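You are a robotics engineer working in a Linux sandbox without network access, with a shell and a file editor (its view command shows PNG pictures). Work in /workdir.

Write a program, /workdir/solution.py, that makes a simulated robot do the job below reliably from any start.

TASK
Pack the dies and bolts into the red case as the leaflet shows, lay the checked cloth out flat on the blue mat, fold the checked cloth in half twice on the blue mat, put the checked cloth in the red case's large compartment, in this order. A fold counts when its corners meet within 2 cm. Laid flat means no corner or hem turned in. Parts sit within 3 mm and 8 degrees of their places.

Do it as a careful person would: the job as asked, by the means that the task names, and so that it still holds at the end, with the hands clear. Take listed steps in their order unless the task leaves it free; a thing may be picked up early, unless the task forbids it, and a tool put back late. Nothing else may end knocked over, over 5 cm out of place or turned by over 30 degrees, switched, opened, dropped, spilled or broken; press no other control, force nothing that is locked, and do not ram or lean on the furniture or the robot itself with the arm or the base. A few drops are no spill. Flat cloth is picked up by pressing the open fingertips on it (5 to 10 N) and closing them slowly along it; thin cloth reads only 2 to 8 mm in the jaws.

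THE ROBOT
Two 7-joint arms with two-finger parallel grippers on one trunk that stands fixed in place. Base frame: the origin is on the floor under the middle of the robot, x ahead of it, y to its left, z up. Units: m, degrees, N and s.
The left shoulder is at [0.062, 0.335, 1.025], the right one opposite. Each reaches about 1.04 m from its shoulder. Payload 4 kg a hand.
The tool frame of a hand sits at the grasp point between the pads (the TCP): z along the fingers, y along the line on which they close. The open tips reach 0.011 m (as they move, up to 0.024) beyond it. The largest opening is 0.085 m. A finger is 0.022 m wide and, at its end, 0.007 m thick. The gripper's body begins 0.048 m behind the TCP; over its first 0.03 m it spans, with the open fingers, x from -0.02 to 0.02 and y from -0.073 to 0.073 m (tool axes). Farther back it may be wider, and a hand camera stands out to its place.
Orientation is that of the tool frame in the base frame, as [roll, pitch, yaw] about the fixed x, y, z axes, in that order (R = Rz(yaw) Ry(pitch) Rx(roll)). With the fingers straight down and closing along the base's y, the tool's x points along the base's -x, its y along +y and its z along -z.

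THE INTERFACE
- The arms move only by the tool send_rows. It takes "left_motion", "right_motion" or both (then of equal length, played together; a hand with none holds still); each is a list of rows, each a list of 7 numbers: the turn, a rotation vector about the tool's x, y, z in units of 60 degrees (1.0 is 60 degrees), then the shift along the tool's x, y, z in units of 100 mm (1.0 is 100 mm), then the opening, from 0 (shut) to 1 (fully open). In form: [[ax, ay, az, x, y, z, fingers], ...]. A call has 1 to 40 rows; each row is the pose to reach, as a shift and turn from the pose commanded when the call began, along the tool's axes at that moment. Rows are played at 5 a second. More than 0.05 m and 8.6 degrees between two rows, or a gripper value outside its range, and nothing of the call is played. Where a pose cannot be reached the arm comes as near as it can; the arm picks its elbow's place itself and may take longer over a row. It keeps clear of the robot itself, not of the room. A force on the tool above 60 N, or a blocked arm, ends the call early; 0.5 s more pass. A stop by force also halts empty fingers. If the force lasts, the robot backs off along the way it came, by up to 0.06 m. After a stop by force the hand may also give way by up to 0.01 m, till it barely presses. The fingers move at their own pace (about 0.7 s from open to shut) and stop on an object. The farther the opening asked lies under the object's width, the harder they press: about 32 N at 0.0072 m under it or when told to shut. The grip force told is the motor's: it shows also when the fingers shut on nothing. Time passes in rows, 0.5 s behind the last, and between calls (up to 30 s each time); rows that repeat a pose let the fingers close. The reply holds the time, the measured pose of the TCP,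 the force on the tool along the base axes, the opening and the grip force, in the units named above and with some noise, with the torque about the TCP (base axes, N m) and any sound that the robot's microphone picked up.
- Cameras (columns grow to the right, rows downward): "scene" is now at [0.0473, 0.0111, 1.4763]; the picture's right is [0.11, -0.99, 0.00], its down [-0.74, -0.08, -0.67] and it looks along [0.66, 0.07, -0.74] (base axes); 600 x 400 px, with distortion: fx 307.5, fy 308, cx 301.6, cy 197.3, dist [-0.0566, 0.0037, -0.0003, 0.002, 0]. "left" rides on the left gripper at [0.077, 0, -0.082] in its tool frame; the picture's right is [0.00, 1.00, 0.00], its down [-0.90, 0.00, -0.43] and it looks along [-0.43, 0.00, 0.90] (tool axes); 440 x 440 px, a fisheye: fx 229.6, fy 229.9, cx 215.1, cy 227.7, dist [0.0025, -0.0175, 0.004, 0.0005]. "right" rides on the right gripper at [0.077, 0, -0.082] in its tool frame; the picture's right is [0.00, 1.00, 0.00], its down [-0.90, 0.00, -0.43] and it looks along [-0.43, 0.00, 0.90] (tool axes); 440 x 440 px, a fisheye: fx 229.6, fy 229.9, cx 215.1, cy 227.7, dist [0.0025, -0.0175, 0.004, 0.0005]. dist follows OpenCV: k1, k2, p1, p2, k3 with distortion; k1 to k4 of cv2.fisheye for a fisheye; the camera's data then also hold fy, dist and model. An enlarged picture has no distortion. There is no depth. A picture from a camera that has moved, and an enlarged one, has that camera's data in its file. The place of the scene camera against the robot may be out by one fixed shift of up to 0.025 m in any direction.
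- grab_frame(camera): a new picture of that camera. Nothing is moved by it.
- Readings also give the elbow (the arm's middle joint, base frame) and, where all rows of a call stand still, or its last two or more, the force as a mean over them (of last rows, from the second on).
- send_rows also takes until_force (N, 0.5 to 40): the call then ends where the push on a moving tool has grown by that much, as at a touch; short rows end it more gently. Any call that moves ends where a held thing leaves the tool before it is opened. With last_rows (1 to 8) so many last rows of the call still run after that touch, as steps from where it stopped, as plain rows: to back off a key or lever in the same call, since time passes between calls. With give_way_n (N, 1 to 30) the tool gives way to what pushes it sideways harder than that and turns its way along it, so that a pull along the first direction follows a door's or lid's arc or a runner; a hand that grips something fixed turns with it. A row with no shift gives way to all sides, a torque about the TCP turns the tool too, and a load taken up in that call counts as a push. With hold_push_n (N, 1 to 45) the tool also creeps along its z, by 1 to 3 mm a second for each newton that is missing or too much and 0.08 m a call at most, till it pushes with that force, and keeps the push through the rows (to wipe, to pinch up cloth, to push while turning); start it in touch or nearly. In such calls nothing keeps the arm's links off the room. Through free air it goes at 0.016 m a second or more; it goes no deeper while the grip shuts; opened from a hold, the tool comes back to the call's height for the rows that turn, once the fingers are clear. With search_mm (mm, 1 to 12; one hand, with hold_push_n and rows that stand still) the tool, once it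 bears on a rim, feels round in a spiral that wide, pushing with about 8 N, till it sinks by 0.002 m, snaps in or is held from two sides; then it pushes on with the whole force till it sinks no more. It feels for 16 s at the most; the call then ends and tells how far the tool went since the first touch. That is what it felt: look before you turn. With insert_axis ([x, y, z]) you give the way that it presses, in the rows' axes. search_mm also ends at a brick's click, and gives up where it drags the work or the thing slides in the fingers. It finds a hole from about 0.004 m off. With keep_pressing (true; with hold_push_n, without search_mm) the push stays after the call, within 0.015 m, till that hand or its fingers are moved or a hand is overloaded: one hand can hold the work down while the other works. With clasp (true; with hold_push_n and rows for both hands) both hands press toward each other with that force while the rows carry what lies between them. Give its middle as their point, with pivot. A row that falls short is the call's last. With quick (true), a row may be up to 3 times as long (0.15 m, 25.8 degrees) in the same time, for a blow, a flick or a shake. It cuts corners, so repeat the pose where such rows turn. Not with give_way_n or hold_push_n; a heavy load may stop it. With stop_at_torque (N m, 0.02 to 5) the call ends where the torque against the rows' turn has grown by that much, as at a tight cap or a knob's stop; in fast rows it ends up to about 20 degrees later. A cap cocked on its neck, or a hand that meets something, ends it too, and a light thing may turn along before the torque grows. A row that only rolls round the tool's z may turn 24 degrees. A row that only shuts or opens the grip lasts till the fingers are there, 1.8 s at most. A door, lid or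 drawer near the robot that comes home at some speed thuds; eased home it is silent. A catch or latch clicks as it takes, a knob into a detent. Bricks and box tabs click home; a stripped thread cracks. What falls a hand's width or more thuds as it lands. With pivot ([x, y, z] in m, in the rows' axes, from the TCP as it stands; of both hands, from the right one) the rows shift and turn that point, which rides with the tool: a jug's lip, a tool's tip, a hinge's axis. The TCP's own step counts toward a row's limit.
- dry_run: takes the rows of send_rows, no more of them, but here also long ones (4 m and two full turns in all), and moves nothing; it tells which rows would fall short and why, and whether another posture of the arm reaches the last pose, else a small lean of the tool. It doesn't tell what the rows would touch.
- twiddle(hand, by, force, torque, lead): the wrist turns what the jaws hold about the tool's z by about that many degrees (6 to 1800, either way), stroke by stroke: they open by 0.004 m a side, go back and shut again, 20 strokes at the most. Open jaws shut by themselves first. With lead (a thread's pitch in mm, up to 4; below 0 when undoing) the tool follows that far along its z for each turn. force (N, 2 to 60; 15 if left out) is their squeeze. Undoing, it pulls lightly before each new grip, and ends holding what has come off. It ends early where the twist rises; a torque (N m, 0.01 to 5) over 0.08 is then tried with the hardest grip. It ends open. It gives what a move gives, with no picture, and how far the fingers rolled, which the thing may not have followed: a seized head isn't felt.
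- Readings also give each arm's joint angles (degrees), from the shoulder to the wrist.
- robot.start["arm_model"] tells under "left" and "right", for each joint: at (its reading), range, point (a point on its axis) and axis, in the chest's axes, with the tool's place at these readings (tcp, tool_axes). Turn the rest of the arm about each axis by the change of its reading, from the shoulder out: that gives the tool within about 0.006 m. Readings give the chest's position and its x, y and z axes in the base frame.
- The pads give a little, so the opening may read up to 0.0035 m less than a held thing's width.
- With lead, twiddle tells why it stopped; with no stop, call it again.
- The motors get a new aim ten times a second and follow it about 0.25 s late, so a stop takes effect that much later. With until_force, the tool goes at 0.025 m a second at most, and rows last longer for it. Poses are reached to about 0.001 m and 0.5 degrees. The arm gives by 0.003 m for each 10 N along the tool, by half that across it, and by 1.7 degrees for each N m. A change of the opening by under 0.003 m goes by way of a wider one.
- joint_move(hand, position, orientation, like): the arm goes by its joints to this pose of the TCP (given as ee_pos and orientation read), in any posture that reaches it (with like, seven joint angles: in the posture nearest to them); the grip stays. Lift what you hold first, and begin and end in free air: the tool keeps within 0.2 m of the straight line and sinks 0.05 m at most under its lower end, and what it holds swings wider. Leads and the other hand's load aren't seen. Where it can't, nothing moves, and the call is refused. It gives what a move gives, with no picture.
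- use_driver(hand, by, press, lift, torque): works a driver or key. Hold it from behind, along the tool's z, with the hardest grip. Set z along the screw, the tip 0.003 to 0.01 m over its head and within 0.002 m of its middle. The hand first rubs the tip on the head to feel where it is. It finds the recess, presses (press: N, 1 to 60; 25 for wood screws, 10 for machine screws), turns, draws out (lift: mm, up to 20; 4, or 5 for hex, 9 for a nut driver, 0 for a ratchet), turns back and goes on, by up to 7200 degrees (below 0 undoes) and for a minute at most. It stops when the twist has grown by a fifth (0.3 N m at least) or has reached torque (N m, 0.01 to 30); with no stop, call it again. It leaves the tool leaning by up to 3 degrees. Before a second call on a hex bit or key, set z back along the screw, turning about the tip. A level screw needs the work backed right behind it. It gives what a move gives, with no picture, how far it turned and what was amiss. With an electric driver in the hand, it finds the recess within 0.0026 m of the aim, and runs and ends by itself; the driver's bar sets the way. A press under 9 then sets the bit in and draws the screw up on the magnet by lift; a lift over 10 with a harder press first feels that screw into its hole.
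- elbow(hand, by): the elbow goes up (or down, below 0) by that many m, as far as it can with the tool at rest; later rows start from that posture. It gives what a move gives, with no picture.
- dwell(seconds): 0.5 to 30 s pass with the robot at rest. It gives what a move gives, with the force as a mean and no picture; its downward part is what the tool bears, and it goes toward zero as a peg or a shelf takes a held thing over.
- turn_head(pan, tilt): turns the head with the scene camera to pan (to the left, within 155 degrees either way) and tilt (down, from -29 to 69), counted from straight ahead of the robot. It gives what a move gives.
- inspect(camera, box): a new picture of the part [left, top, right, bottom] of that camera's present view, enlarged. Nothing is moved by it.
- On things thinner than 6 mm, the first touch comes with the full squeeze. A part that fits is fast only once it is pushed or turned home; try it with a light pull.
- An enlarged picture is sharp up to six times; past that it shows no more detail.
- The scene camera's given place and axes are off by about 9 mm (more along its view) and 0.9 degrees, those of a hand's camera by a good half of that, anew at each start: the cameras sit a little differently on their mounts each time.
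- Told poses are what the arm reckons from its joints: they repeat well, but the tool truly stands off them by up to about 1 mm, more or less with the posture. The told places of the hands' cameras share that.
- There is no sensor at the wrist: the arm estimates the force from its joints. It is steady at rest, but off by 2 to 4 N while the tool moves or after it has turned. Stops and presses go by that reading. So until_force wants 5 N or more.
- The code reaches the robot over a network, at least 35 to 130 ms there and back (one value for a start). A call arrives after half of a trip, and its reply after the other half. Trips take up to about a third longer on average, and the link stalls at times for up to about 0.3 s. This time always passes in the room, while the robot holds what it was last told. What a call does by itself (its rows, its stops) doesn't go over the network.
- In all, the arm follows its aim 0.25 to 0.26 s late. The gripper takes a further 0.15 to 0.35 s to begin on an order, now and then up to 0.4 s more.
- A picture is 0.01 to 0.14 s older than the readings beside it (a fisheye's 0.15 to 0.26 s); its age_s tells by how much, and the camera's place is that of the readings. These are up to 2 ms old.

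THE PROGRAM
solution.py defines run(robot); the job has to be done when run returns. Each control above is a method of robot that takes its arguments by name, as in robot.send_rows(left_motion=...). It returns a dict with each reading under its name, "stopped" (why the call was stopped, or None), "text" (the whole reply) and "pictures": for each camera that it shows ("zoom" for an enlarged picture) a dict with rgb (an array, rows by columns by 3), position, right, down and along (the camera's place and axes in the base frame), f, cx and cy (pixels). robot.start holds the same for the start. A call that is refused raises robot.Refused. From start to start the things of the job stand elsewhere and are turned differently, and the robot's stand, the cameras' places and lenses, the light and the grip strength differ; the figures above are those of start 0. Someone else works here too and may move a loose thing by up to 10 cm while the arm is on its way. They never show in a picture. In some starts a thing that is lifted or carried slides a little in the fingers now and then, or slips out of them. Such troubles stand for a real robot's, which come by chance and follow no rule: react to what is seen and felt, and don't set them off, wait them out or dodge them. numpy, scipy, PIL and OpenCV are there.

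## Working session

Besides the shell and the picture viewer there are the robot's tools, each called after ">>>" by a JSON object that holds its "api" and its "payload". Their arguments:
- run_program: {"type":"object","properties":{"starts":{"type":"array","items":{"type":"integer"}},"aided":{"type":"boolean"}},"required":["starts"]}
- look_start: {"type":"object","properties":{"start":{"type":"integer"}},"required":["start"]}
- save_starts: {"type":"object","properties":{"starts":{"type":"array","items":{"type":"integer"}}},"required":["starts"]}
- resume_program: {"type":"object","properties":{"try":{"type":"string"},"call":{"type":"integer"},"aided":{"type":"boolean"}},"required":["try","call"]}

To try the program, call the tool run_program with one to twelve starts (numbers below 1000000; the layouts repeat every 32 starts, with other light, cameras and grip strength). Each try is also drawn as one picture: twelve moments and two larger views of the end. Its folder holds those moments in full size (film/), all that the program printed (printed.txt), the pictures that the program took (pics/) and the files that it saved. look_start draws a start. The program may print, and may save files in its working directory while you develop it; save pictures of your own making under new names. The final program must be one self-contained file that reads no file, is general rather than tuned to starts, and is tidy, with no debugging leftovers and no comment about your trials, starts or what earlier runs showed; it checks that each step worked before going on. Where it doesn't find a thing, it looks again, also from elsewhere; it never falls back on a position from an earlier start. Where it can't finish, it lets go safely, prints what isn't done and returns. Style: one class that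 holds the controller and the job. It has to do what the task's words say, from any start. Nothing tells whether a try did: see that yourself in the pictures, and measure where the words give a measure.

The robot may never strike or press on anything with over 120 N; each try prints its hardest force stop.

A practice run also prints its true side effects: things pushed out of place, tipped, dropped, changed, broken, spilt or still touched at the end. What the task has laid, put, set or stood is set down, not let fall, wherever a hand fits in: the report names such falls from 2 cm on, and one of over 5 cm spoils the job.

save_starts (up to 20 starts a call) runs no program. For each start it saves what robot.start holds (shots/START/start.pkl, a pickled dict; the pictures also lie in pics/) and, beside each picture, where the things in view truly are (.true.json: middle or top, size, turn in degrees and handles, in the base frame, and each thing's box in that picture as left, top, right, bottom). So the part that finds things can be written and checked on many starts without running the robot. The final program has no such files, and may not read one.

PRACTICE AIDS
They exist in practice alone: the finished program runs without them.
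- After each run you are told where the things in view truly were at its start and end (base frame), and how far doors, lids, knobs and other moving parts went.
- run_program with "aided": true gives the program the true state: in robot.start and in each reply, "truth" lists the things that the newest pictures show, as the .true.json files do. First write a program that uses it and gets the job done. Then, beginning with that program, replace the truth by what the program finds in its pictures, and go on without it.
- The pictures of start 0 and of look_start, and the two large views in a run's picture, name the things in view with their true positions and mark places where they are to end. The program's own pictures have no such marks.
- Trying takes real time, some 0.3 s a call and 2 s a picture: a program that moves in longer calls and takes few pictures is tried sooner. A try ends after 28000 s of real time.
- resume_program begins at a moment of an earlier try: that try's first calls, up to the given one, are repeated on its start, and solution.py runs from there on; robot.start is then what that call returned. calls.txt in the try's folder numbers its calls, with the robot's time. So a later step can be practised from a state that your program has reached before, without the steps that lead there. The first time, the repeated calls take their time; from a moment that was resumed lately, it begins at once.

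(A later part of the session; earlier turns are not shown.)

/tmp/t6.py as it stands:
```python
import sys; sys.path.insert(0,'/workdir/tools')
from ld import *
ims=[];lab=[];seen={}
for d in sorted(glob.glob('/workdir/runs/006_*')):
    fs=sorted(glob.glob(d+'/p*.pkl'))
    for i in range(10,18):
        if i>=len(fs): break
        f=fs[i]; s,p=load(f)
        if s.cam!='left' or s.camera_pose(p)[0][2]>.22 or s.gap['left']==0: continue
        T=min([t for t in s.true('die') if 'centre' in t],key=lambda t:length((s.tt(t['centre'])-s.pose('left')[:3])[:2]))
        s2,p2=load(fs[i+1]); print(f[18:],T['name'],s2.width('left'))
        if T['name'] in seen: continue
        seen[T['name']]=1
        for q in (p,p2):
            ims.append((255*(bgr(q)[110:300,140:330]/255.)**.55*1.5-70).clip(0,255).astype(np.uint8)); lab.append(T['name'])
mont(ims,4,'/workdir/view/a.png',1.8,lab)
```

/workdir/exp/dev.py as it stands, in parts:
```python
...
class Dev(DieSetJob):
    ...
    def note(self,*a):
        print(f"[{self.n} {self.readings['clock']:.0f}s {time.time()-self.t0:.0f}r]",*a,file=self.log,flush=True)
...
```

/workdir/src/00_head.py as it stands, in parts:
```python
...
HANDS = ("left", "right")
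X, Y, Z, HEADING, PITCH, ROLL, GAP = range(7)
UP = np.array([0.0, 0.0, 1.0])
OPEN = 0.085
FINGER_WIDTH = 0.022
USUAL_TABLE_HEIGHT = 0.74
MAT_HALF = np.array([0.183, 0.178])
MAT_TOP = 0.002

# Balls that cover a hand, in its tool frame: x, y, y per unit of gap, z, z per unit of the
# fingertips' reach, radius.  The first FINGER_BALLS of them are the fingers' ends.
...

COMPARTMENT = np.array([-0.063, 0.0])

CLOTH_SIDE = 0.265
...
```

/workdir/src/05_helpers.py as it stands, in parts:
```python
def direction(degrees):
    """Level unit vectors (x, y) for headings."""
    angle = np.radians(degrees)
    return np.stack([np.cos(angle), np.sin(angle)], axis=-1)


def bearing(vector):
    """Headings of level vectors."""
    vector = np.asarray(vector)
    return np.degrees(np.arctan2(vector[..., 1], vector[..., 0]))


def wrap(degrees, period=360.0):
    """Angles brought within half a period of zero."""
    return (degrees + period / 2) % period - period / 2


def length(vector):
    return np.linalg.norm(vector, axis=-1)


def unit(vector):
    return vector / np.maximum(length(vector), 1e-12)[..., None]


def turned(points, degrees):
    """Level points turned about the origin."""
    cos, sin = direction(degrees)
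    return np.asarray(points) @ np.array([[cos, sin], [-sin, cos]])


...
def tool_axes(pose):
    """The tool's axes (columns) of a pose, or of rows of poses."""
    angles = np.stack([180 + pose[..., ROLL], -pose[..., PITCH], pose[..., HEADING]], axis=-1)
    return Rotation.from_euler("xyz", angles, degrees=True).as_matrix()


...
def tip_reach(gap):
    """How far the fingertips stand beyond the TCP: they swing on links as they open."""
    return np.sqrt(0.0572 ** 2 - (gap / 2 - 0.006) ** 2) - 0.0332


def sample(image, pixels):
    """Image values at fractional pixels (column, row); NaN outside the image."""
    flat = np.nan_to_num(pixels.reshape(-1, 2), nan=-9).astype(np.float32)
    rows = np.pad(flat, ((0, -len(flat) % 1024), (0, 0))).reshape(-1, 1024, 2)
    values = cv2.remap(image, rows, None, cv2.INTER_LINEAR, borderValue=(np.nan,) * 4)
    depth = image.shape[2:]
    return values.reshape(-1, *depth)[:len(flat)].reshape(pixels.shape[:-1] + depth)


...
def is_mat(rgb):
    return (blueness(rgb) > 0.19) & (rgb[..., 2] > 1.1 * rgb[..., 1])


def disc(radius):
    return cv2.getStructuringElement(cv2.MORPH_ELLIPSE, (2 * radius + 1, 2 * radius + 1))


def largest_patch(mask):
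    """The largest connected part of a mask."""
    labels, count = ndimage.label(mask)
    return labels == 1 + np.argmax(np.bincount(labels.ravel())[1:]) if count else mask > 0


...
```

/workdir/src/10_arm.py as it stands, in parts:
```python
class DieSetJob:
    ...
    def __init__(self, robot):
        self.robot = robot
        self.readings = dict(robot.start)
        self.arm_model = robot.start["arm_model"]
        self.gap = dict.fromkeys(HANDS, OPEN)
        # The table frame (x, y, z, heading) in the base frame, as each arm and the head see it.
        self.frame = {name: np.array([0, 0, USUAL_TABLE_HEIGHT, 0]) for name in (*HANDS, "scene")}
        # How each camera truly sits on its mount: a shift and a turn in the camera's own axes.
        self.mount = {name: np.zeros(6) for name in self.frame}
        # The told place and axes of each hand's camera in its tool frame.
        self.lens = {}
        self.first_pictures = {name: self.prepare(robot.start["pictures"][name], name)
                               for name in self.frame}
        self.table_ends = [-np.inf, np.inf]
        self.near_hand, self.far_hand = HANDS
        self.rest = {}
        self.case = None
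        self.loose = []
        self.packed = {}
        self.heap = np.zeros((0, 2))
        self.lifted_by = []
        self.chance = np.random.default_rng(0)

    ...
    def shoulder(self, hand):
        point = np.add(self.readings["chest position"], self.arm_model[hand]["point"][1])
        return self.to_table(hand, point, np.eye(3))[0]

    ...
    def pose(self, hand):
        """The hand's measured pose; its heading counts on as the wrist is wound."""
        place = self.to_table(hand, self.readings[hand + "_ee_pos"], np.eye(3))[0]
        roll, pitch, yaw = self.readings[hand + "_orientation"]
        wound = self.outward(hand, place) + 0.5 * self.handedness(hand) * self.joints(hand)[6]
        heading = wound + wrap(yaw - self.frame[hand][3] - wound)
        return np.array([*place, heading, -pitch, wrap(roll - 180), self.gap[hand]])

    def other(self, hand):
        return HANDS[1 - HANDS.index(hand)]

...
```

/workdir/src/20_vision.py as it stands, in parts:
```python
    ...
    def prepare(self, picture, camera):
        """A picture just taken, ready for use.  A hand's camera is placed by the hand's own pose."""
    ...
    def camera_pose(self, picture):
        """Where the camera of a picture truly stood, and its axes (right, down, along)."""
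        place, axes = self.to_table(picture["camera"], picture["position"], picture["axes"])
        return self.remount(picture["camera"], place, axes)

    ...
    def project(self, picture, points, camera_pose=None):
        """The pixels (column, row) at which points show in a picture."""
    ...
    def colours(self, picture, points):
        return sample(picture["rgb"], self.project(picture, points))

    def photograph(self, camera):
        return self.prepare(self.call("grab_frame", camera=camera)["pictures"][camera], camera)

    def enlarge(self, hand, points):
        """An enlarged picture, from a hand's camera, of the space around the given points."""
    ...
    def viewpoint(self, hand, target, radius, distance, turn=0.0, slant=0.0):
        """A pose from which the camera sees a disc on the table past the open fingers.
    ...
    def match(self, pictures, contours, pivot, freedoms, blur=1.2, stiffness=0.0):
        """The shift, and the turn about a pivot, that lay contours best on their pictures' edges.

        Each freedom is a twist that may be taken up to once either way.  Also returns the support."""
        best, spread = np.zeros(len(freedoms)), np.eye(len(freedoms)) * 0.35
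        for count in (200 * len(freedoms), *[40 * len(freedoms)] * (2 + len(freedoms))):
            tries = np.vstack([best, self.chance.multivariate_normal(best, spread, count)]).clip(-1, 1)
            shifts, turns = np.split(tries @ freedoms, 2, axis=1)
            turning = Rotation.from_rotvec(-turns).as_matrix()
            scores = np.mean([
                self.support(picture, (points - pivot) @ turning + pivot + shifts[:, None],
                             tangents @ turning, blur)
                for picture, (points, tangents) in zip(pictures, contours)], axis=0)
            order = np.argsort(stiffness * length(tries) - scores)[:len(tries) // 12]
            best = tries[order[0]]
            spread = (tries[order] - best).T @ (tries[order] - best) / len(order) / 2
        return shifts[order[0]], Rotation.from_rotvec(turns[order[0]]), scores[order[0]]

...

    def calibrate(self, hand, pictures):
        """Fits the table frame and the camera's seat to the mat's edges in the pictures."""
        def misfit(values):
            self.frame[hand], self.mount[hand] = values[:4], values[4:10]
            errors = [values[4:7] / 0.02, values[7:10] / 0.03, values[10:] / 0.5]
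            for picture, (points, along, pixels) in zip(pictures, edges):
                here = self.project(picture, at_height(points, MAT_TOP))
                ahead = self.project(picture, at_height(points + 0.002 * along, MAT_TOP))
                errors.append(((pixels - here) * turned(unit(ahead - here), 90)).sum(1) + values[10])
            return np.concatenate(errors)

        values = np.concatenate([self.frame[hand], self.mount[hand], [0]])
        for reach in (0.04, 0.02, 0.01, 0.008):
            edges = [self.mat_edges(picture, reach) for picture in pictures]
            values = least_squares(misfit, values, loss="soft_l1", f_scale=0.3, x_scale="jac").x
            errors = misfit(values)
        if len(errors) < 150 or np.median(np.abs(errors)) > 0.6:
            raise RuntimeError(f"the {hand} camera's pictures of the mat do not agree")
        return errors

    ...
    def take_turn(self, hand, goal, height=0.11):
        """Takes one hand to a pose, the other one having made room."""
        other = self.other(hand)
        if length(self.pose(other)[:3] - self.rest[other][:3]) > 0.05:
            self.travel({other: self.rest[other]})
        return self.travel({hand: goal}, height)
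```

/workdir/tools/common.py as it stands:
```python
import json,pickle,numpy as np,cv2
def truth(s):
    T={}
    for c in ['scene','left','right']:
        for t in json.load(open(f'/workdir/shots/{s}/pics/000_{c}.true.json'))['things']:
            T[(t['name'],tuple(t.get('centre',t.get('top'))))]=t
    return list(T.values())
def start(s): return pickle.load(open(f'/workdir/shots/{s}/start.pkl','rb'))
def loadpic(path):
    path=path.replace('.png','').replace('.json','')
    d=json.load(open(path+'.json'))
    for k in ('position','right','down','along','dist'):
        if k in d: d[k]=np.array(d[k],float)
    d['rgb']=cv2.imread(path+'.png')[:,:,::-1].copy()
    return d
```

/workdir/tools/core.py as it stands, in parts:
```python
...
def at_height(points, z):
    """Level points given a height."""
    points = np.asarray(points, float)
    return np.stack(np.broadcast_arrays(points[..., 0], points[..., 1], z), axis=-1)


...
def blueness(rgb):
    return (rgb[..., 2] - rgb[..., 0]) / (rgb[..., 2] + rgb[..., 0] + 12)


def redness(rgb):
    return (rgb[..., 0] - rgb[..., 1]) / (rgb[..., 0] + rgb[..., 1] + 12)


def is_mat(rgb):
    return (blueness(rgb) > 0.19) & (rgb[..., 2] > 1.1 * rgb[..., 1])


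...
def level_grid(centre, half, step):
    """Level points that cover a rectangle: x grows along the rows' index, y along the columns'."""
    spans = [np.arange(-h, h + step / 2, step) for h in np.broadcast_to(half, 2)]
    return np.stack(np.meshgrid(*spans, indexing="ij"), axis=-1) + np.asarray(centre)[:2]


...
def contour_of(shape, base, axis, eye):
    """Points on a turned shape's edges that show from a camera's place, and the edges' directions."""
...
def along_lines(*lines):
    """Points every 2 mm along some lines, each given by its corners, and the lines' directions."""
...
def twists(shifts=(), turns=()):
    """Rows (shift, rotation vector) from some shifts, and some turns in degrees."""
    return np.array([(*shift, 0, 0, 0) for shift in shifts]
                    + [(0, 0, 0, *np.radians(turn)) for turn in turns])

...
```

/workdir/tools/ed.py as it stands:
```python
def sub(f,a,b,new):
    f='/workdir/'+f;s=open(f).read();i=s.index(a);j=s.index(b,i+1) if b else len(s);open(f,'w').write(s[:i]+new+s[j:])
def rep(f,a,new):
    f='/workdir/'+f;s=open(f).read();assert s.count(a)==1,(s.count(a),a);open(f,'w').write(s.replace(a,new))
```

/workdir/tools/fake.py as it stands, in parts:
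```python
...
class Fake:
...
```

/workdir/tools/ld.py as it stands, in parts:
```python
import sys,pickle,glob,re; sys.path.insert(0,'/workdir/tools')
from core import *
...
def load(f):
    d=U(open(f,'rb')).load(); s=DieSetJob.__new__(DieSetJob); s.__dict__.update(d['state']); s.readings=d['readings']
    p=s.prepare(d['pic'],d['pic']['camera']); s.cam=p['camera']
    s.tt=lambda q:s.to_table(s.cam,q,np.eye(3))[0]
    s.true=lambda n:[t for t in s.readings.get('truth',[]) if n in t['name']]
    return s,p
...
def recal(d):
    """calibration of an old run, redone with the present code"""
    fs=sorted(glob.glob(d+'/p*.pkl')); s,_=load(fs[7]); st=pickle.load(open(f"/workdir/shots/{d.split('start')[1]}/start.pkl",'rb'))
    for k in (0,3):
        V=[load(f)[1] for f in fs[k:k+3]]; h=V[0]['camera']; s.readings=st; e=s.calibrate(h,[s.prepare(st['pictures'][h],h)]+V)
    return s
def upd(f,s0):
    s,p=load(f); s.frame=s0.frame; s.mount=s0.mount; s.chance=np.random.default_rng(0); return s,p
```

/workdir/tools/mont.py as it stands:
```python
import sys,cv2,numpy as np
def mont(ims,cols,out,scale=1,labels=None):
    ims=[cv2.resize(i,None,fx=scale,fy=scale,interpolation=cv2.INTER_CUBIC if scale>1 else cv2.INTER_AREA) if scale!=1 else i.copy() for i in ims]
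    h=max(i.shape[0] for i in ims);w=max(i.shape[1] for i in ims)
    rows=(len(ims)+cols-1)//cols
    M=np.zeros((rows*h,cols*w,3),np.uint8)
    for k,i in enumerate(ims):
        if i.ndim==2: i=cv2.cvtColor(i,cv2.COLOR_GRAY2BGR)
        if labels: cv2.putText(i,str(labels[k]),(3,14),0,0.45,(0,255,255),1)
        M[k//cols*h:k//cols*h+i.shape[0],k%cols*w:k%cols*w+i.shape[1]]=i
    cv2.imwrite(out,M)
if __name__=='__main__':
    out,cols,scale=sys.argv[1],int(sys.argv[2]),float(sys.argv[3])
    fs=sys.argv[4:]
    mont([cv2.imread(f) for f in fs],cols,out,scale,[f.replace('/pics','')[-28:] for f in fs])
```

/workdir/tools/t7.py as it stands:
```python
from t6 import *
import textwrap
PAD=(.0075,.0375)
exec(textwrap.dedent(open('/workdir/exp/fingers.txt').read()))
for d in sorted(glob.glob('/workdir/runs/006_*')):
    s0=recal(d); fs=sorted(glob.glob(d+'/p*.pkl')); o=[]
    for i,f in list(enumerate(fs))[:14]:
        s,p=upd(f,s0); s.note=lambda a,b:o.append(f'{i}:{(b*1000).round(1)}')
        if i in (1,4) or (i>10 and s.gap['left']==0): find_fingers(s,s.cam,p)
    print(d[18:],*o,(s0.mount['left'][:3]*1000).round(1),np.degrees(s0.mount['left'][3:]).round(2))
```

```bash
cd /workdir && python3 - <<'E'
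import sys; sys.path.insert(0,'/workdir/tools')
from ed import *
sub('src/20_vision.py','    def calibrate','            for picture, (points','''    def finger_column(self, hand, picture):
        """The column at which the fingertips' middle shows in a picture just taken."""
        axes, tips, half = tool_axes(self.pose(hand)), tips_middle(self.pose(hand)), FINGER_WIDTH / 2
        thick, long = PAD
        pad = np.array([(half, 0, 0), (half, 0, -long), (half, thick, -long), (half, thick, 0),
                        (half, 0, 0), (-half, 0, 0), (-half, 0, -long)]) + (0, OPEN / 2, 0)
        for reach, blur in ((0.009, 2.5), (0.002, 1.2)):
            contour = along_lines(*(tips + pad * (1, side, 1) @ axes.T for side in (-1, 1)))
            tips = tips + self.match([picture], [contour], tips, twists(np.eye(3) * reach), blur)[0]
        return self.project(picture, tips)[0]

    def calibrate(self, hand, pictures):
        """Fits the table frame and the camera's seat to the mat's edges in the pictures, and to
        the open fingers in the last of them."""
        def misfit(values):
            self.frame[hand], self.mount[hand] = values[:4], values[4:10]
            errors = [values[4:7] / 0.02, values[7:10] / 0.03, values[10:] / 0.5]
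            if column:
                errors.append([self.project(pictures[-1], tips_middle(self.pose(hand)))[0] - column] * 60)
''')
rep('src/20_vision.py','''            values = least_squares(misfit''','''            column = reach < 0.02 and self.finger_column(hand, pictures[-1])
            values = least_squares(misfit''')
rep('src/00_head.py','''USUAL_TABLE''','''PAD = (0.007, 0.0375)
USUAL_TABLE''')
rep('src/05_helpers.py','''def sample(''','''def tips_middle(pose):
    return pose[:3] + tool_axes(pose)[:, 2] * tip_reach(pose[GAP])


def sample(''')
rep('tools/ld.py',"s.readings=st; e=s.calibrate(h,[s.prepare(st['pictures'][h],h)]+V)","s.readings=st; V=[s.prepare(st['pictures'][h],h)]+V; s.readings=load(fs[k+2])[0].readings; s.chance=np.random.default_rng(0); s.e=s.calibrate(h,V)")
rep('tools/t7.py',"*o,","*o,np.median(np.abs(s0.e)).round(2),")
E
python3 tools/build.py; cd tools; python3 t7.py; python3 t6.py
```

```text
start0 1:[ 4.1  0.3 -1.3] 4:[ 1.9  0.4 -0.6] 11:[-4.7  0.3  5.3] 13:[-5.2  0.3  5.8] 0.08 [ 1.2 -4.6  1.6] [-0.01  0.14 -0.1 ]
start12 1:[ 2.8 -0.3 -0. ] 4:[ 1.9  0.1 -1.1] 11:[-5.2  0.3  5.8] 13:[-3.6  0.5  4.3] 0.11 [-1.7  2.7 -0.3] [-0.13 -0.25 -0.25]
start13 1:[ 3.8 -0.2 -1.5] 4:[ 1.5  0.2 -0.3] 11:[-7.2  0.6  7.9] 0.1 [-1.6 -4.  -1.6] [-0.54 -0.28 -0.06]
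start19 1:[3.2 0.2 0.6] 4:[2.4 0.2 0.8] 11:[-6.4  0.2  9. ] 13:[-5.3  0.2  6.8] 0.12 [-1.4 -4.1 -5.3] [-0.5   0.25 -0.77]
start2 1:[2.7 0.1 0.1] 4:[3.  0.4 0.6] 11:[-3.7  0.   6.6] 13:[-2.2  0.1  5.2] 0.12 [ 5.4 -5.   1.5] [-0.36 -0.41  0.23]
start4 1:[ 4.7  0.  -1.8] 4:[ 3.5 -0.   0.4] 11:[-5.7 -0.2  8.5] 0.12 [ 4.1 -6.2  3.7] [-0.7   0.32 -0.41]
start7 1:[ 4.  -0.6  1.8] 4:[ 3.6 -0.2  1.1] 11:[ 0.4 -0.1  0.3] 13:[-2.1  0.1  5.8] 0.12 [-1.6 -4.6 14.7] [-0.41  0.7  -0.26]
start9 1:[ 3.3 -0.2  2. ] 4:[3.6 0.2 0.5] 11:[-2.8  0.1  4.4] 13:[-1.8  0.1  5.3] 0.15 [ 4.7 -2.1  1.5] [-0.45 -0.28 -0.28]
start0/p026.pkl small sock [-0.8  0.3 -1.4] 0.65 [-0.9  0.4 -1.7] 0.65 3.4 0.1
start0/p031.pkl medium spi [-0.7  0.5 -1.4] 0.58 [-0.6  0.4 -1. ] 0.58 3.4 0.2
start12/p026.pkl small spig [-0.8 -0.5 -1.4] 0.55 [-0.5 -0.6 -0.8] 0.55 3.4 0.2
start12/p031.pkl medium soc [-0.8 -0.9 -1.4] 0.62 [-0.8 -0.9 -1.5] 0.62 3.4 0.1
start13/p025.pkl small spig [-1.9  0.5 -1.6] 0.54 [-1.4  0.4 -0.4] 0.55 3.6 0.2
start19/p026.pkl small spig [-1.4 -0.6 -1.7] 0.56 [-1.8 -0.6 -2.6] 0.56 3.7 0.1
start19/p031.pkl medium spi [-0.5 -0.4  0.3] 0.54 [-1.8 -0.2 -2.6] 0.61 1.7 0.2
start2/p026.pkl medium spi [-0.5  0.2 -1.5] 0.56 [-0.6  0.3 -1.8] 0.56 3.5 0.2
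start2/p031.pkl large sock [ 0.7 -0.2 -1. ] 0.61 [ 0.4 -0.1 -1.8] 0.63 3.0 0.2
start2/p036.pkl die bolt [ 0.5  0.1 -1. ] 0.6 [-1.6  1.2 -5.7] 0.64 3.0 0.1
start4/p026.pkl small spig [ 1.3 -0.2 -1.3] 0.53 [ 1.3 -0.2 -1.3] 0.53 3.3 0.1
start7/p026.pkl small spig [ 1.2 -1.2 -1.1] 0.4 [ 1.5 -1.2 -0.3] 0.41 3.1 0.2
start7/p031.pkl medium soc [ 1.  -0.5 -2.1] 0.64 [ 0.8 -0.5 -2.4] 0.65 4.1 0.1
start7/p036.pkl medium spi [ 1.2  0.  -2.1] 0.56 [ 0.6  0.1 -3.3] 0.58 4.1 0.2
start7/p041.pkl die bolt [ 2.2 -1.   0.4] 0.58 [ 0.  -0.4 -4. ] 0.64 1.6 0.1
start9/p025.pkl medium spi [-0.1 -0.3 -2. ] 0.54 [-0.2 -0.2 -2.3] 0.54 4.0 0.2
start9/p030.pkl large sock [ 0.6 -0.1 -1.5] 0.63 [ 0.3 -0.  -2. ] 0.64 3.5 0.2
```

```bash
cd /workdir/tools; cat > t8.py <<'E'
from ld import *
ims=[]
for r,i in (('0',18),('0',22),('12',18),('4',22),('7',18),('7',20),('19',20),('2',20)):
    s,p=load(f'/workdir/runs/006_start{r}/p{i:03d}.pkl'); rgb=cv2.GaussianBlur(p['rgb'],(0,0),1)
    b=blueness(rgb); tb=np.nanmedian(blueness(s.colours(p,at_height(level_grid((0,.25),(.15,.05),.01),0)))); mb=np.median(b[is_mat(rgb)]); print(r,round(tb,3),round(mb,3))
    ims.append(cv2.applyColorMap((((b-tb)/(mb-tb)+.1)*210).clip(0,255).astype(np.uint8),cv2.COLORMAP_JET))
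mont(ims,4,'/workdir/view/a.png',.8)
E
python3 t8.py
```

```text
0 -0.13 0.2
0 -0.135 0.208
12 -0.039 0.287
4 -0.104 0.237
7 -0.065 0.26
7 -0.072 0.27
19 -0.026 0.314
2 -0.067 0.285
```

View /workdir/view/a.png

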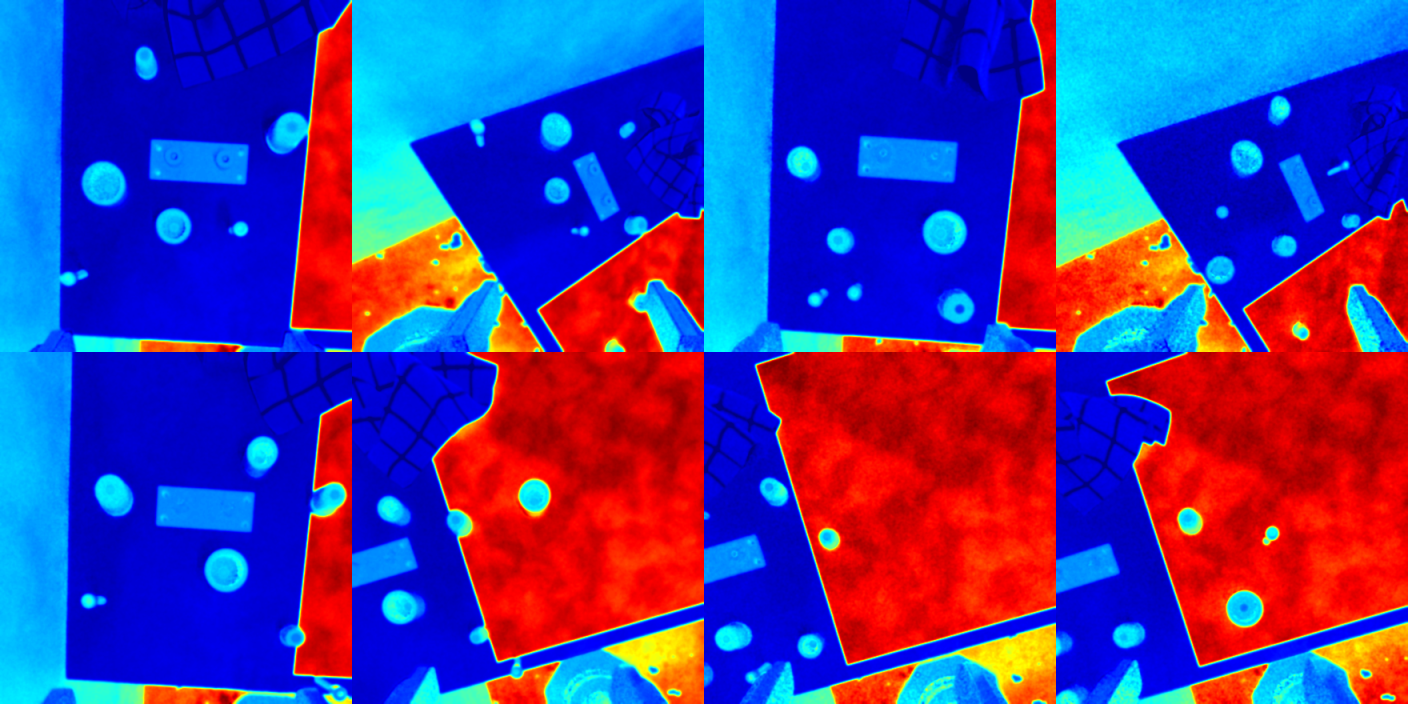

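```bash
cd /workdir/tools; cat > t8.py <<'E'
from fake import *
R=[]
for n in range(32):
    f=Fake(n); k=f.k
    for c,p in k.first_pictures.items():
        m=np.nanmedian(k.colours(p,at_height(level_grid((0,0),.15,.01),0)).reshape(-1,3),0); t=np.nanmedian(k.colours(p,at_height(level_grid((-.05,.3),.1,.01),0)).reshape(-1,3),0)
        R.append([c=='scene',blueness(m),blueness(t),redness(m),redness(t),m[2]/m[1],m[2],t[0]])
R=np.array(R)
for sc in (0,1): print(np.nanpercentile(R[R[:,0]==sc,1:],[0,5,50,95,100],axis=0).round(2))
E
python3 t8.py 2>&1 | grep -v Warn
```

```text
  m=np.nanmedian(k.colours(p,at_height(level_grid((0,0),.15,.01),0)).reshape(-1,3),0); t=np.nanmedian(k.colours(p,at_height(level_grid((-.05,.3),.1,.01),0)).reshape(-1,3),0)
[[  0.2   -0.13  -0.18  -0.02   1.18  95.4  118.68]
 [  0.21  -0.12  -0.17  -0.01   1.19 106.65 131.94]
 [  0.26  -0.06  -0.15   0.01   1.28 129.43 159.92]
 [  0.31  -0.02  -0.12   0.03   1.38 159.18 194.22]
 [  0.33  -0.    -0.12   0.04   1.39 190.59 220.97]]
[[  0.2   -0.14  -0.18  -0.02   1.19  90.78 107.81]
 [  0.23  -0.12  -0.17  -0.01   1.23 101.43 122.96]
 [  0.26  -0.07  -0.15   0.01   1.28 121.31 149.96]
 [  0.31  -0.02  -0.13   0.03   1.37 148.   171.37]
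 [  0.34   0.02  -0.12   0.04   1.41 150.88 184.89]]
```

```bash
cd /workdir && python3 - <<'E'
import sys; sys.path.insert(0,'/workdir/tools')
from ed import *
rep('src/00_head.py','''COMPARTMENT = np.array([-0.063, 0.0])
''','''# A turned part as it stands: its drums (radius, from height, to height), its bore (radius,
# height of the floor) and further circles that show on it (radius, height).
Shape = namedtuple("Shape", "name radius height drums bore rims")
# A part as seen: the middle of its lower end, its axis, and how well the pictures bore it out.
Sighting = namedtuple("Sighting", "shape base axis support")
# A part's place, from the case's middle, with the radius and the height of the hole's mouth.
Seat = namedtuple("Seat", "shape place radius height")

# The die set as the leaflet shows it, and in its order.
DIE_SIZES = (("small", 0.010, 0.022, 0.0607), ("medium", 0.0125, 0.024, 0.008),
             ("large", 0.016, 0.027, -0.0548))
BOLT = Shape("bolt", 0.0065, 0.043, ((0.004, 0, 0.035), (0.0065, 0.035, 0.043)), (0, 0),
             ((0.0034, 0.043),))
SEATS = (
    [Seat(Shape(f"{size} socket die", r + 0.005, h, ((r + 0.005, 0, h),), (r, 0.0065),
                ((r, h - 0.0005), (0.00425, 0.0065))), (0.12, y), r + 0.006, 0.014)
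     for size, r, h, y in DIE_SIZES]
    + [Seat(Shape(f"{size} spigot die", r + 0.002, h, ((r + 0.002, 0, 0.007), (r, 0.007, h - 0.0034)),
                  (0, 0), ((r - 0.002, h), (0.00425, h))), (0.06, y), r + 0.003, 0.014)
       for size, r, h, y in DIE_SIZES]
    + [Seat(BOLT, (0.091, y), 0.0046, 0.024) for y in (-0.0215, 0.036)])
CASE_HALF = np.array([0.155, 0.093])
CASE_HEIGHT = 0.024
CASE_FLOOR = 0.004
BUSH_RADIUS = 0.0075
DIVIDER = 0.026
COMPARTMENT = np.array([-0.063, 0.0])
''')
rep('src/00_head.py','''MAT_TOP = 0.002
''','''MAT_TOP = 0.002
MAT_COLOUR = np.array([73, 101, 130])
''')
rep('src/05_helpers.py','''> 0.19) & (rgb[..., 2] > 1.1 * rgb[..., 1])
''','''> 0.16) & (rgb[..., 2] > 1.1 * rgb[..., 1])


def is_steel(rgb):
    return np.abs(blueness(rgb) - 0.05) < 0.09
''')
rep('src/10_arm.py','''        # The told place''','''        self.white_balance = dict.fromkeys(self.frame, 1.0)
        # The told place''')
rep('src/20_vision.py','''        return sample(picture["rgb"], self.project(picture, points))
''','''        return sample(picture["rgb"], self.project(picture, points)) * self.white_balance[picture["camera"]]

    def in_sight(self, picture, points):
        """Which points show in a hand's picture, clear of the fingers."""
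        place, axes = self.camera_pose(picture)
        _, down, along = np.moveaxis((points - place) @ axes, -1, 0)
        return np.isfinite(self.colours(picture, points)[..., 0]) & (down < 0.21 * along)
''')
rep('src/20_vision.py','''        values = np.concatenate([self.frame[hand], self.mount''','''        mat = self.colours(pictures[-1], at_height(level_grid((0, 0), 0.12, 0.005), 0))
        self.white_balance[hand] = MAT_COLOUR / np.median(mat[is_mat(mat)], axis=0)
        values = np.concatenate([self.frame[hand], self.mount''')
rep('tools/ld.py',"s.__dict__.update(d['state']);","s.white_balance=dict.fromkeys(('left','right','scene'),1.); s.__dict__.update(d['state']);")
rep('tools/ld.py',"s.mount=s0.mount;","s.mount=s0.mount; s.white_balance=s0.white_balance;")
E
cat > src/30_see.py <<'E'

    # ------------------------------------------------------------------ seeing the case and the parts

    def look_twice(self, spot, half, turn=0):
        """Two pictures of a stretch of the table, from above and at a slant, by the nearer hand."""
        hand, pictures = self.nearest_hand(spot), []
        area = at_height(level_grid(spot, half, 0.01), 0.02)
        for slant in (5, 35):
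            self.take_turn(hand, self.viewpoint(hand, spot, 0.17, 0.32, turn, slant))
            pictures.append(self.enlarge(hand, area))
        return pictures

    def in_case(self, points, z=0.0):
        """Level points of the case, at a height over its underside, in the table frame."""
        return at_height(turned(points, self.case[3]), z) + self.case[:3]

    def case_walls(self):
        """Points along the upper edges of the case's walls, and the walls' directions."""
        corners = CASE_HALF * [(1, 1), (1, -1), (-1, -1), (-1, 1), (1, 1)]
        divider = [(DIVIDER, side * CASE_HALF[1]) for side in (-1, 1)]
        return along_lines(self.in_case(corners, CASE_HEIGHT), self.in_case(divider, CASE_HEIGHT))

    def mouths(self, seats):
        """Points round the mouths of some of the case's holes, and the rims' directions."""
        rims = [(seat, direction(np.arange(0, 360, 7.5)) * radius) for seat in seats
                for radius in (seat.radius, BUSH_RADIUS)[:1 + (seat.shape == BOLT)]]
        return (np.vstack([self.in_case(seat.place + rim, seat.height) for seat, rim in rims]),
                np.vstack([at_height(turned(unit(rim), self.case[3] + 90) * 0.002, 0) for _, rim in rims]))

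    def fit_case(self, pictures, seats, freedoms, blur):
        """Shifts the case's known place till the mouths of some holes fit; returns their support."""
        pivot = self.in_case(np.mean([seat.place for seat in seats], axis=0))
        shift, turn, support = self.match(pictures, [self.mouths(seats)] * len(pictures), pivot, freedoms, blur)
        self.case = np.append(pivot + shift + turn.apply(self.case[:3] - pivot),
                              self.case[3] + turn.as_rotvec(degrees=True)[2])
        return support

    def red_patch(self, pictures):
        """The rough place and heading of the case, from the red in some pictures; None if unseen."""
        step = 0.003
        ground = level_grid((0, 0), (MAT_HALF[0] + 0.08, 0.7), step)
        red = np.any([redness(self.colours(p, at_height(ground, 0.015))) > 0.15 for p in pictures], axis=0)
        patch = largest_patch(cv2.morphologyEx(red.astype(np.uint8), cv2.MORPH_CLOSE, disc(2)))
        if patch.sum() * step ** 2 < 0.008:
            return None
        centre, sides, angle = cv2.minAreaRect(ground[patch].astype(np.float32))
        to_pockets = bearing(centre - ground[patch].mean(0))
        return np.array([*centre, 0, to_pockets + wrap(angle + 90 * np.argmax(sides) - to_pockets, 180)])

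    def find_case(self):
        """Finds the case in the head's view, then exactly with a hand's camera."""
        guess = self.red_patch([self.photograph("scene")])
        for spot in [guess] * (guess is not None) + [np.array([0, y]) for y in (-0.35, 0, -0.2, 0.25)]:
            hand = self.nearest_hand(spot)
            self.take_turn(hand, self.viewpoint(hand, spot[:2], 0.22, 0.36))
            self.case = self.red_patch([self.photograph(hand)])
            if self.case is None:
                continue
            pockets = self.in_case(np.mean([seat.place for seat in SEATS], axis=0))[:2]
            pictures = self.look_twice(pockets, 0.11)
            for reach, blur in ((0.016, 4), (0.005, 2), (0.002, 1.2)):
                freedoms = twists(np.diag([reach, reach, 0.002]), [UP * reach * 400])
                support = self.fit_case(pictures, SEATS, freedoms, blur)
            self.note("CASE", self.case, support)
            if support > 0.3:
                self.packer = self.nearest_hand(pockets)
                return pictures
        raise RuntimeError("the red case is not to be seen")

    def floor_at(self, points):
        """The height of what a part would rest on at level points."""
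        inside = turned(points - self.case[:2], -self.case[3])
        floor = np.where(inside[..., X] > DIVIDER, SEATS[0].height, CASE_FLOOR)
        return self.case[Z] + np.where((np.abs(inside) < CASE_HALF).all(-1), floor,
                                       MAT_TOP * (np.abs(points) < MAT_HALF).all(-1))

    def steel_at(self, pictures, points):
        """Which points look like steel in every picture that shows them, and in two at the least."""
        shown = np.array([self.in_sight(picture, points) for picture in pictures])
        steel = np.array([is_steel(self.colours(picture, points)) for picture in pictures])
        inside = np.abs(points[..., Y] - np.clip(points[..., Y], *np.add(self.table_ends, (0.01, -0.01))))
        return (steel | ~shown).all(0) & (shown.sum(0) >= 2) & (inside == 0)

    def refine(self, pictures, seen, freedoms, blur=1.2, stiffness=0.0):
        """A sighting moved, within some freedoms, to where it fits the pictures best."""
        shape, base, axis, _ = seen
        contours = [contour_of(shape, base, axis, self.camera_pose(picture)[0]) for picture in pictures]
        pivot = base + axis * (shape.height - 0.005)
        shift, turn, support = self.match(pictures, contours, pivot, freedoms, blur, stiffness)
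        return Sighting(shape, pivot + shift + turn.apply(base - pivot), turn.apply(axis), support)

    def sightings_of(self, pictures, ground, shape, axis):
        """The likeliest places, among level points, for a part that rests with its axis so."""
        lift = shape.drums[0][0] * length(axis[:2]) + shape.height * (axis[Z] < -0.5)
        bases = at_height(ground, self.floor_at(ground) + lift)
        bases = bases[self.steel_at(pictures, bases + axis * (shape.height - 0.003))]
        tiles = np.floor(bases[:, :2] / 0.04) @ (1, 100)
        found = []
        for tile in np.unique(tiles):
            near = bases[tiles == tile]
            base = near[len(near) // 2]
            views = [p for p in pictures if self.in_sight(p, base + axis * (shape.height - 0.003))]
            contours = [contour_of(shape, base, axis, self.camera_pose(p)[0]) for p in views]
            support = np.mean([self.support(p, points[::2] + near[:, None] - base, tangents[::2], 1.2)
                               for p, (points, tangents) in zip(views, contours)], axis=0)
            found.append((views, Sighting(shape, near[support.argmax()], axis, support.max())))
        found.sort(key=lambda entry: -entry[1].support)
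        return [self.refine(views, seen, twists(np.eye(3) * 0.003)) for views, seen in found[:5]]
E
python3 - <<'E'
import sys; sys.path.insert(0,'/workdir/tools')
from ed import *
rep('src/10_arm.py','''    def other(self''','''    def nearest_hand(self, point):
        return min(HANDS, key=lambda hand: length(self.shoulder(hand)[:2] - point[:2]))

    def other(self''')
E
python3 tools/build.py; cd tools; cat > t8.py <<'E'
from ld import *
from common import truth
import time
for d in sorted(glob.glob('/workdir/runs/006_*')):
    s=recal(d); fs=sorted(glob.glob(d+'/p*.pkl')); P=[load(f)[1] for f in fs[6:10]]; s.case=np.array([-.005,-.305,.001,0]); t=time.time()
    T=[(x['name'].replace('die bolt','bolt'),s.tt(x['centre'])) for x in truth(int(d.split('start')[1])) if 'die' in x['name']]
    G=level_grid((-.03,.2),(.18,.25),.002).reshape(-1,2)
    F=sorted([x for sh in {q.shape for q in SEATS} for x in s.sightings_of(P,G,sh,UP)],key=lambda x:-x.support)
    print(d[18:],round(time.time()-t,1)); nm=lambda n:n[0]+n.split()[-2][1] if ' ' in n else 'bo'
    o=[]
    for n,c in T:
        near=[x for x in F if length(x.base[:2]-c[:2])<.025]
        r=[x for x in near if x.shape.name==n][:1]; w=[x for x in near if x.shape.name!=n][:1]
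        o.append(nm(n)+''.join(' %.2f(%.0f)'%(x.support,1000*length(x.base[:2]-c[:2])) for x in r)+''.join(' >%s %.2f'%(nm(x.shape.name),x.support) for x in w))
    print(' | '.join(o),'FALSE',[(nm(x.shape.name),round(float(x.support),2)) for x in F if min(length(x.base[:2]-c[:2]) for n,c in T)>.025][:2])
E
python3 t8.py
```

```text
start0 4.5
so | sp 0.47(1) >mp 0.40 | mo 0.65(1) >so 0.47 | mp | lo 0.68(2) >mo 0.45 | lp 0.49(1) >mo 0.34 | bo 0.33(1) | bo 0.45(2) FALSE [('sp', 0.31), ('sp', 0.3)]
start12 4.1
so 0.59(1) >lp 0.47 | sp 0.37(1) >mp 0.37 | mo | mp 0.51(1) >lp 0.46 | lo 0.68(0) >so 0.48 | lp 0.55(1) >mo 0.45 | bo 0.58(1) | bo 0.47(2) | ri FALSE [('sp', 0.33), ('sp', 0.31)]
start13 4.9
so 0.59(1) >lp 0.42 | sp | mo 0.66(1) >so 0.46 | mp 0.51(1) >so 0.49 | lo 0.68(1) >so 0.51 | lp 0.55(0) >mo 0.39 | bo 0.41(1) | bo 0.46(0) | ri FALSE [('sp', 0.39), ('sp', 0.32)]
start19 3.9
so 0.58(1) >mo 0.43 | sp 0.42(1) >mp 0.38 | mo 0.66(2) >so 0.44 | mp >so 0.29 | lo 0.69(2) >so 0.51 | lp 0.55(1) >mo 0.44 | bo 0.40(2) | bo 0.37(2) | ri FALSE [('sp', 0.33), ('sp', 0.28)]
start2 3.9
so 0.65(1) >mo 0.49 | sp 0.48(1) >mp 0.40 | mo 0.69(1) >so 0.47 | mp 0.41(0) >lp 0.40 | lo | lp 0.54(1) >mo 0.40 | bo 0.41(1) | bo | ri FALSE [('sp', 0.33), ('sp', 0.31)]
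start4 4.7
so 0.62(1) >lp 0.44 | sp | mo 0.55(1) >lp 0.46 | mp 0.50(1) | lo 0.68(1) >so 0.49 | lp 0.55(1) | bo 0.56(1) | bo 0.37(0) FALSE [('sp', 0.38), ('sp', 0.32)]
start7 4.5
so 0.56(2) >mp 0.39 | sp 0.46(1) >mp 0.40 | mo 0.61(2) >so 0.50 | mp 0.44(2) >sp 0.29 | lo 0.67(1) >so 0.45 | lp 0.55(1) >mo 0.40 | bo 0.43(2) | bo FALSE [('sp', 0.31), ('sp', 0.3)]
start9 4.6
so 0.57(0) >mo 0.49 | sp 0.51(1) >mp 0.43 | mo 0.69(0) >so 0.45 | mp 0.47(0) >lp 0.38 | lo 0.53(1) >mo 0.38 | lp 0.48(0) >mo 0.34 | bo 0.38(1) | bo 0.45(1) | ri FALSE [('sp', 0.34)]
```

```bash
cd /workdir/tools; cat > t9.py <<'E'
from ld import *
from common import truth
import time
D=[]
for d in sorted(glob.glob('/workdir/runs/006_*')):
    s=recal(d); fs=sorted(glob.glob(d+'/p*.pkl')); P=[load(f)[1] for f in fs[6:10]]; s.case=np.array([-.005,-.305,.001,0])
    D.append((s,P,[(x['name'].replace('die bolt','bolt'),s.tt(x['centre'])-UP*x['size'][2]/2) for x in truth(int(d.split('start')[1])) if 'die' in x['name'] and 'case' not in x['name']]))
def mk(gain,eps,dil,sig):
    def edge_map(rgb, blur):
        blur*=sig
        shade = cv2.GaussianBlur(np.dstack([np.log(rgb + 25),gain*blueness(rgb).clip(-.07,.15)]).astype(np.float32), (0, 0), blur)
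        down, right = np.gradient(shade, axis=(0, 1))
        steep = np.sqrt((down ** 2 + right ** 2).sum(-1)) + 1e-6
        scale = steep * (cv2.dilate(steep, disc(round(dil * blur))) + eps / blur)
        return np.dstack([(down ** 2 - right ** 2).sum(-1), -2 * (down * right).sum(-1)]) / scale[..., None]
    return edge_map
SH={q.shape.name:q.shape for q in SEATS}
for par in ((0,.04,2,1),(5,.04,2,1),(5,.08,2,1),(5,.08,1,1),(5,.08,1.2,.7),(0,.04,1.2,.7),(5,.04,1.2,.7),(8,.15,1.2,.7)):
    core.edge_map=mk(*par); M=[];B=[];R=[];Fb=[]
    for s,P,T in D:
        for p in P: p['edges']={}
        for n,c in T:
            V=[p for p in P if s.in_sight(p,c+UP*.02)]
            if len(V)<2: continue
            sc=lambda sh,c=c:s.refine(V,Sighting(sh,c,UP,0),twists(np.eye(3)*.003)).support
            if n=='bolt': B.append(sc(BOLT))
            if 'spigot' in n:
                r=sc(SH[n]); R.append(r); M.append(r-max(sc(v) for k,v in SH.items() if k!=n and ('spigot' in k or 'small' in k)))
    print(par,'margin',np.sort(M)[:4].round(2),np.mean(M).round(2),'spig',np.min(R).round(2),np.mean(R).round(2),'bolt',np.min(B).round(2),np.mean(B).round(2),flush=True)
E
python3 t9.py
```

```text
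(0, 0.04, 2, 1) margin [-0.    0.01  0.04  0.05] 0.13 spig 0.37 0.49 bolt 0.33 0.43
(5, 0.04, 2, 1) margin [0.04 0.06 0.07 0.08] 0.16 spig 0.41 0.54 bolt 0.35 0.49
(5, 0.08, 2, 1) margin [0.04 0.06 0.06 0.07] 0.14 spig 0.35 0.47 bolt 0.29 0.43
(5, 0.08, 1, 1) margin [0.03 0.06 0.07 0.07] 0.14 spig 0.38 0.5 bolt 0.31 0.45
(5, 0.08, 1.2, 0.7) margin [0.05 0.08 0.09 0.09] 0.15 spig 0.35 0.47 bolt 0.3 0.43
(0, 0.04, 1.2, 0.7) margin [0.03 0.04 0.05 0.07] 0.15 spig 0.39 0.5 bolt 0.35 0.45
(5, 0.04, 1.2, 0.7) margin [0.05 0.09 0.09 0.1 ] 0.17 spig 0.42 0.55 bolt 0.36 0.51
(8, 0.15, 1.2, 0.7) margin [0.06 0.06 0.08 0.09] 0.14 spig 0.29 0.4 bolt 0.24 0.38
```

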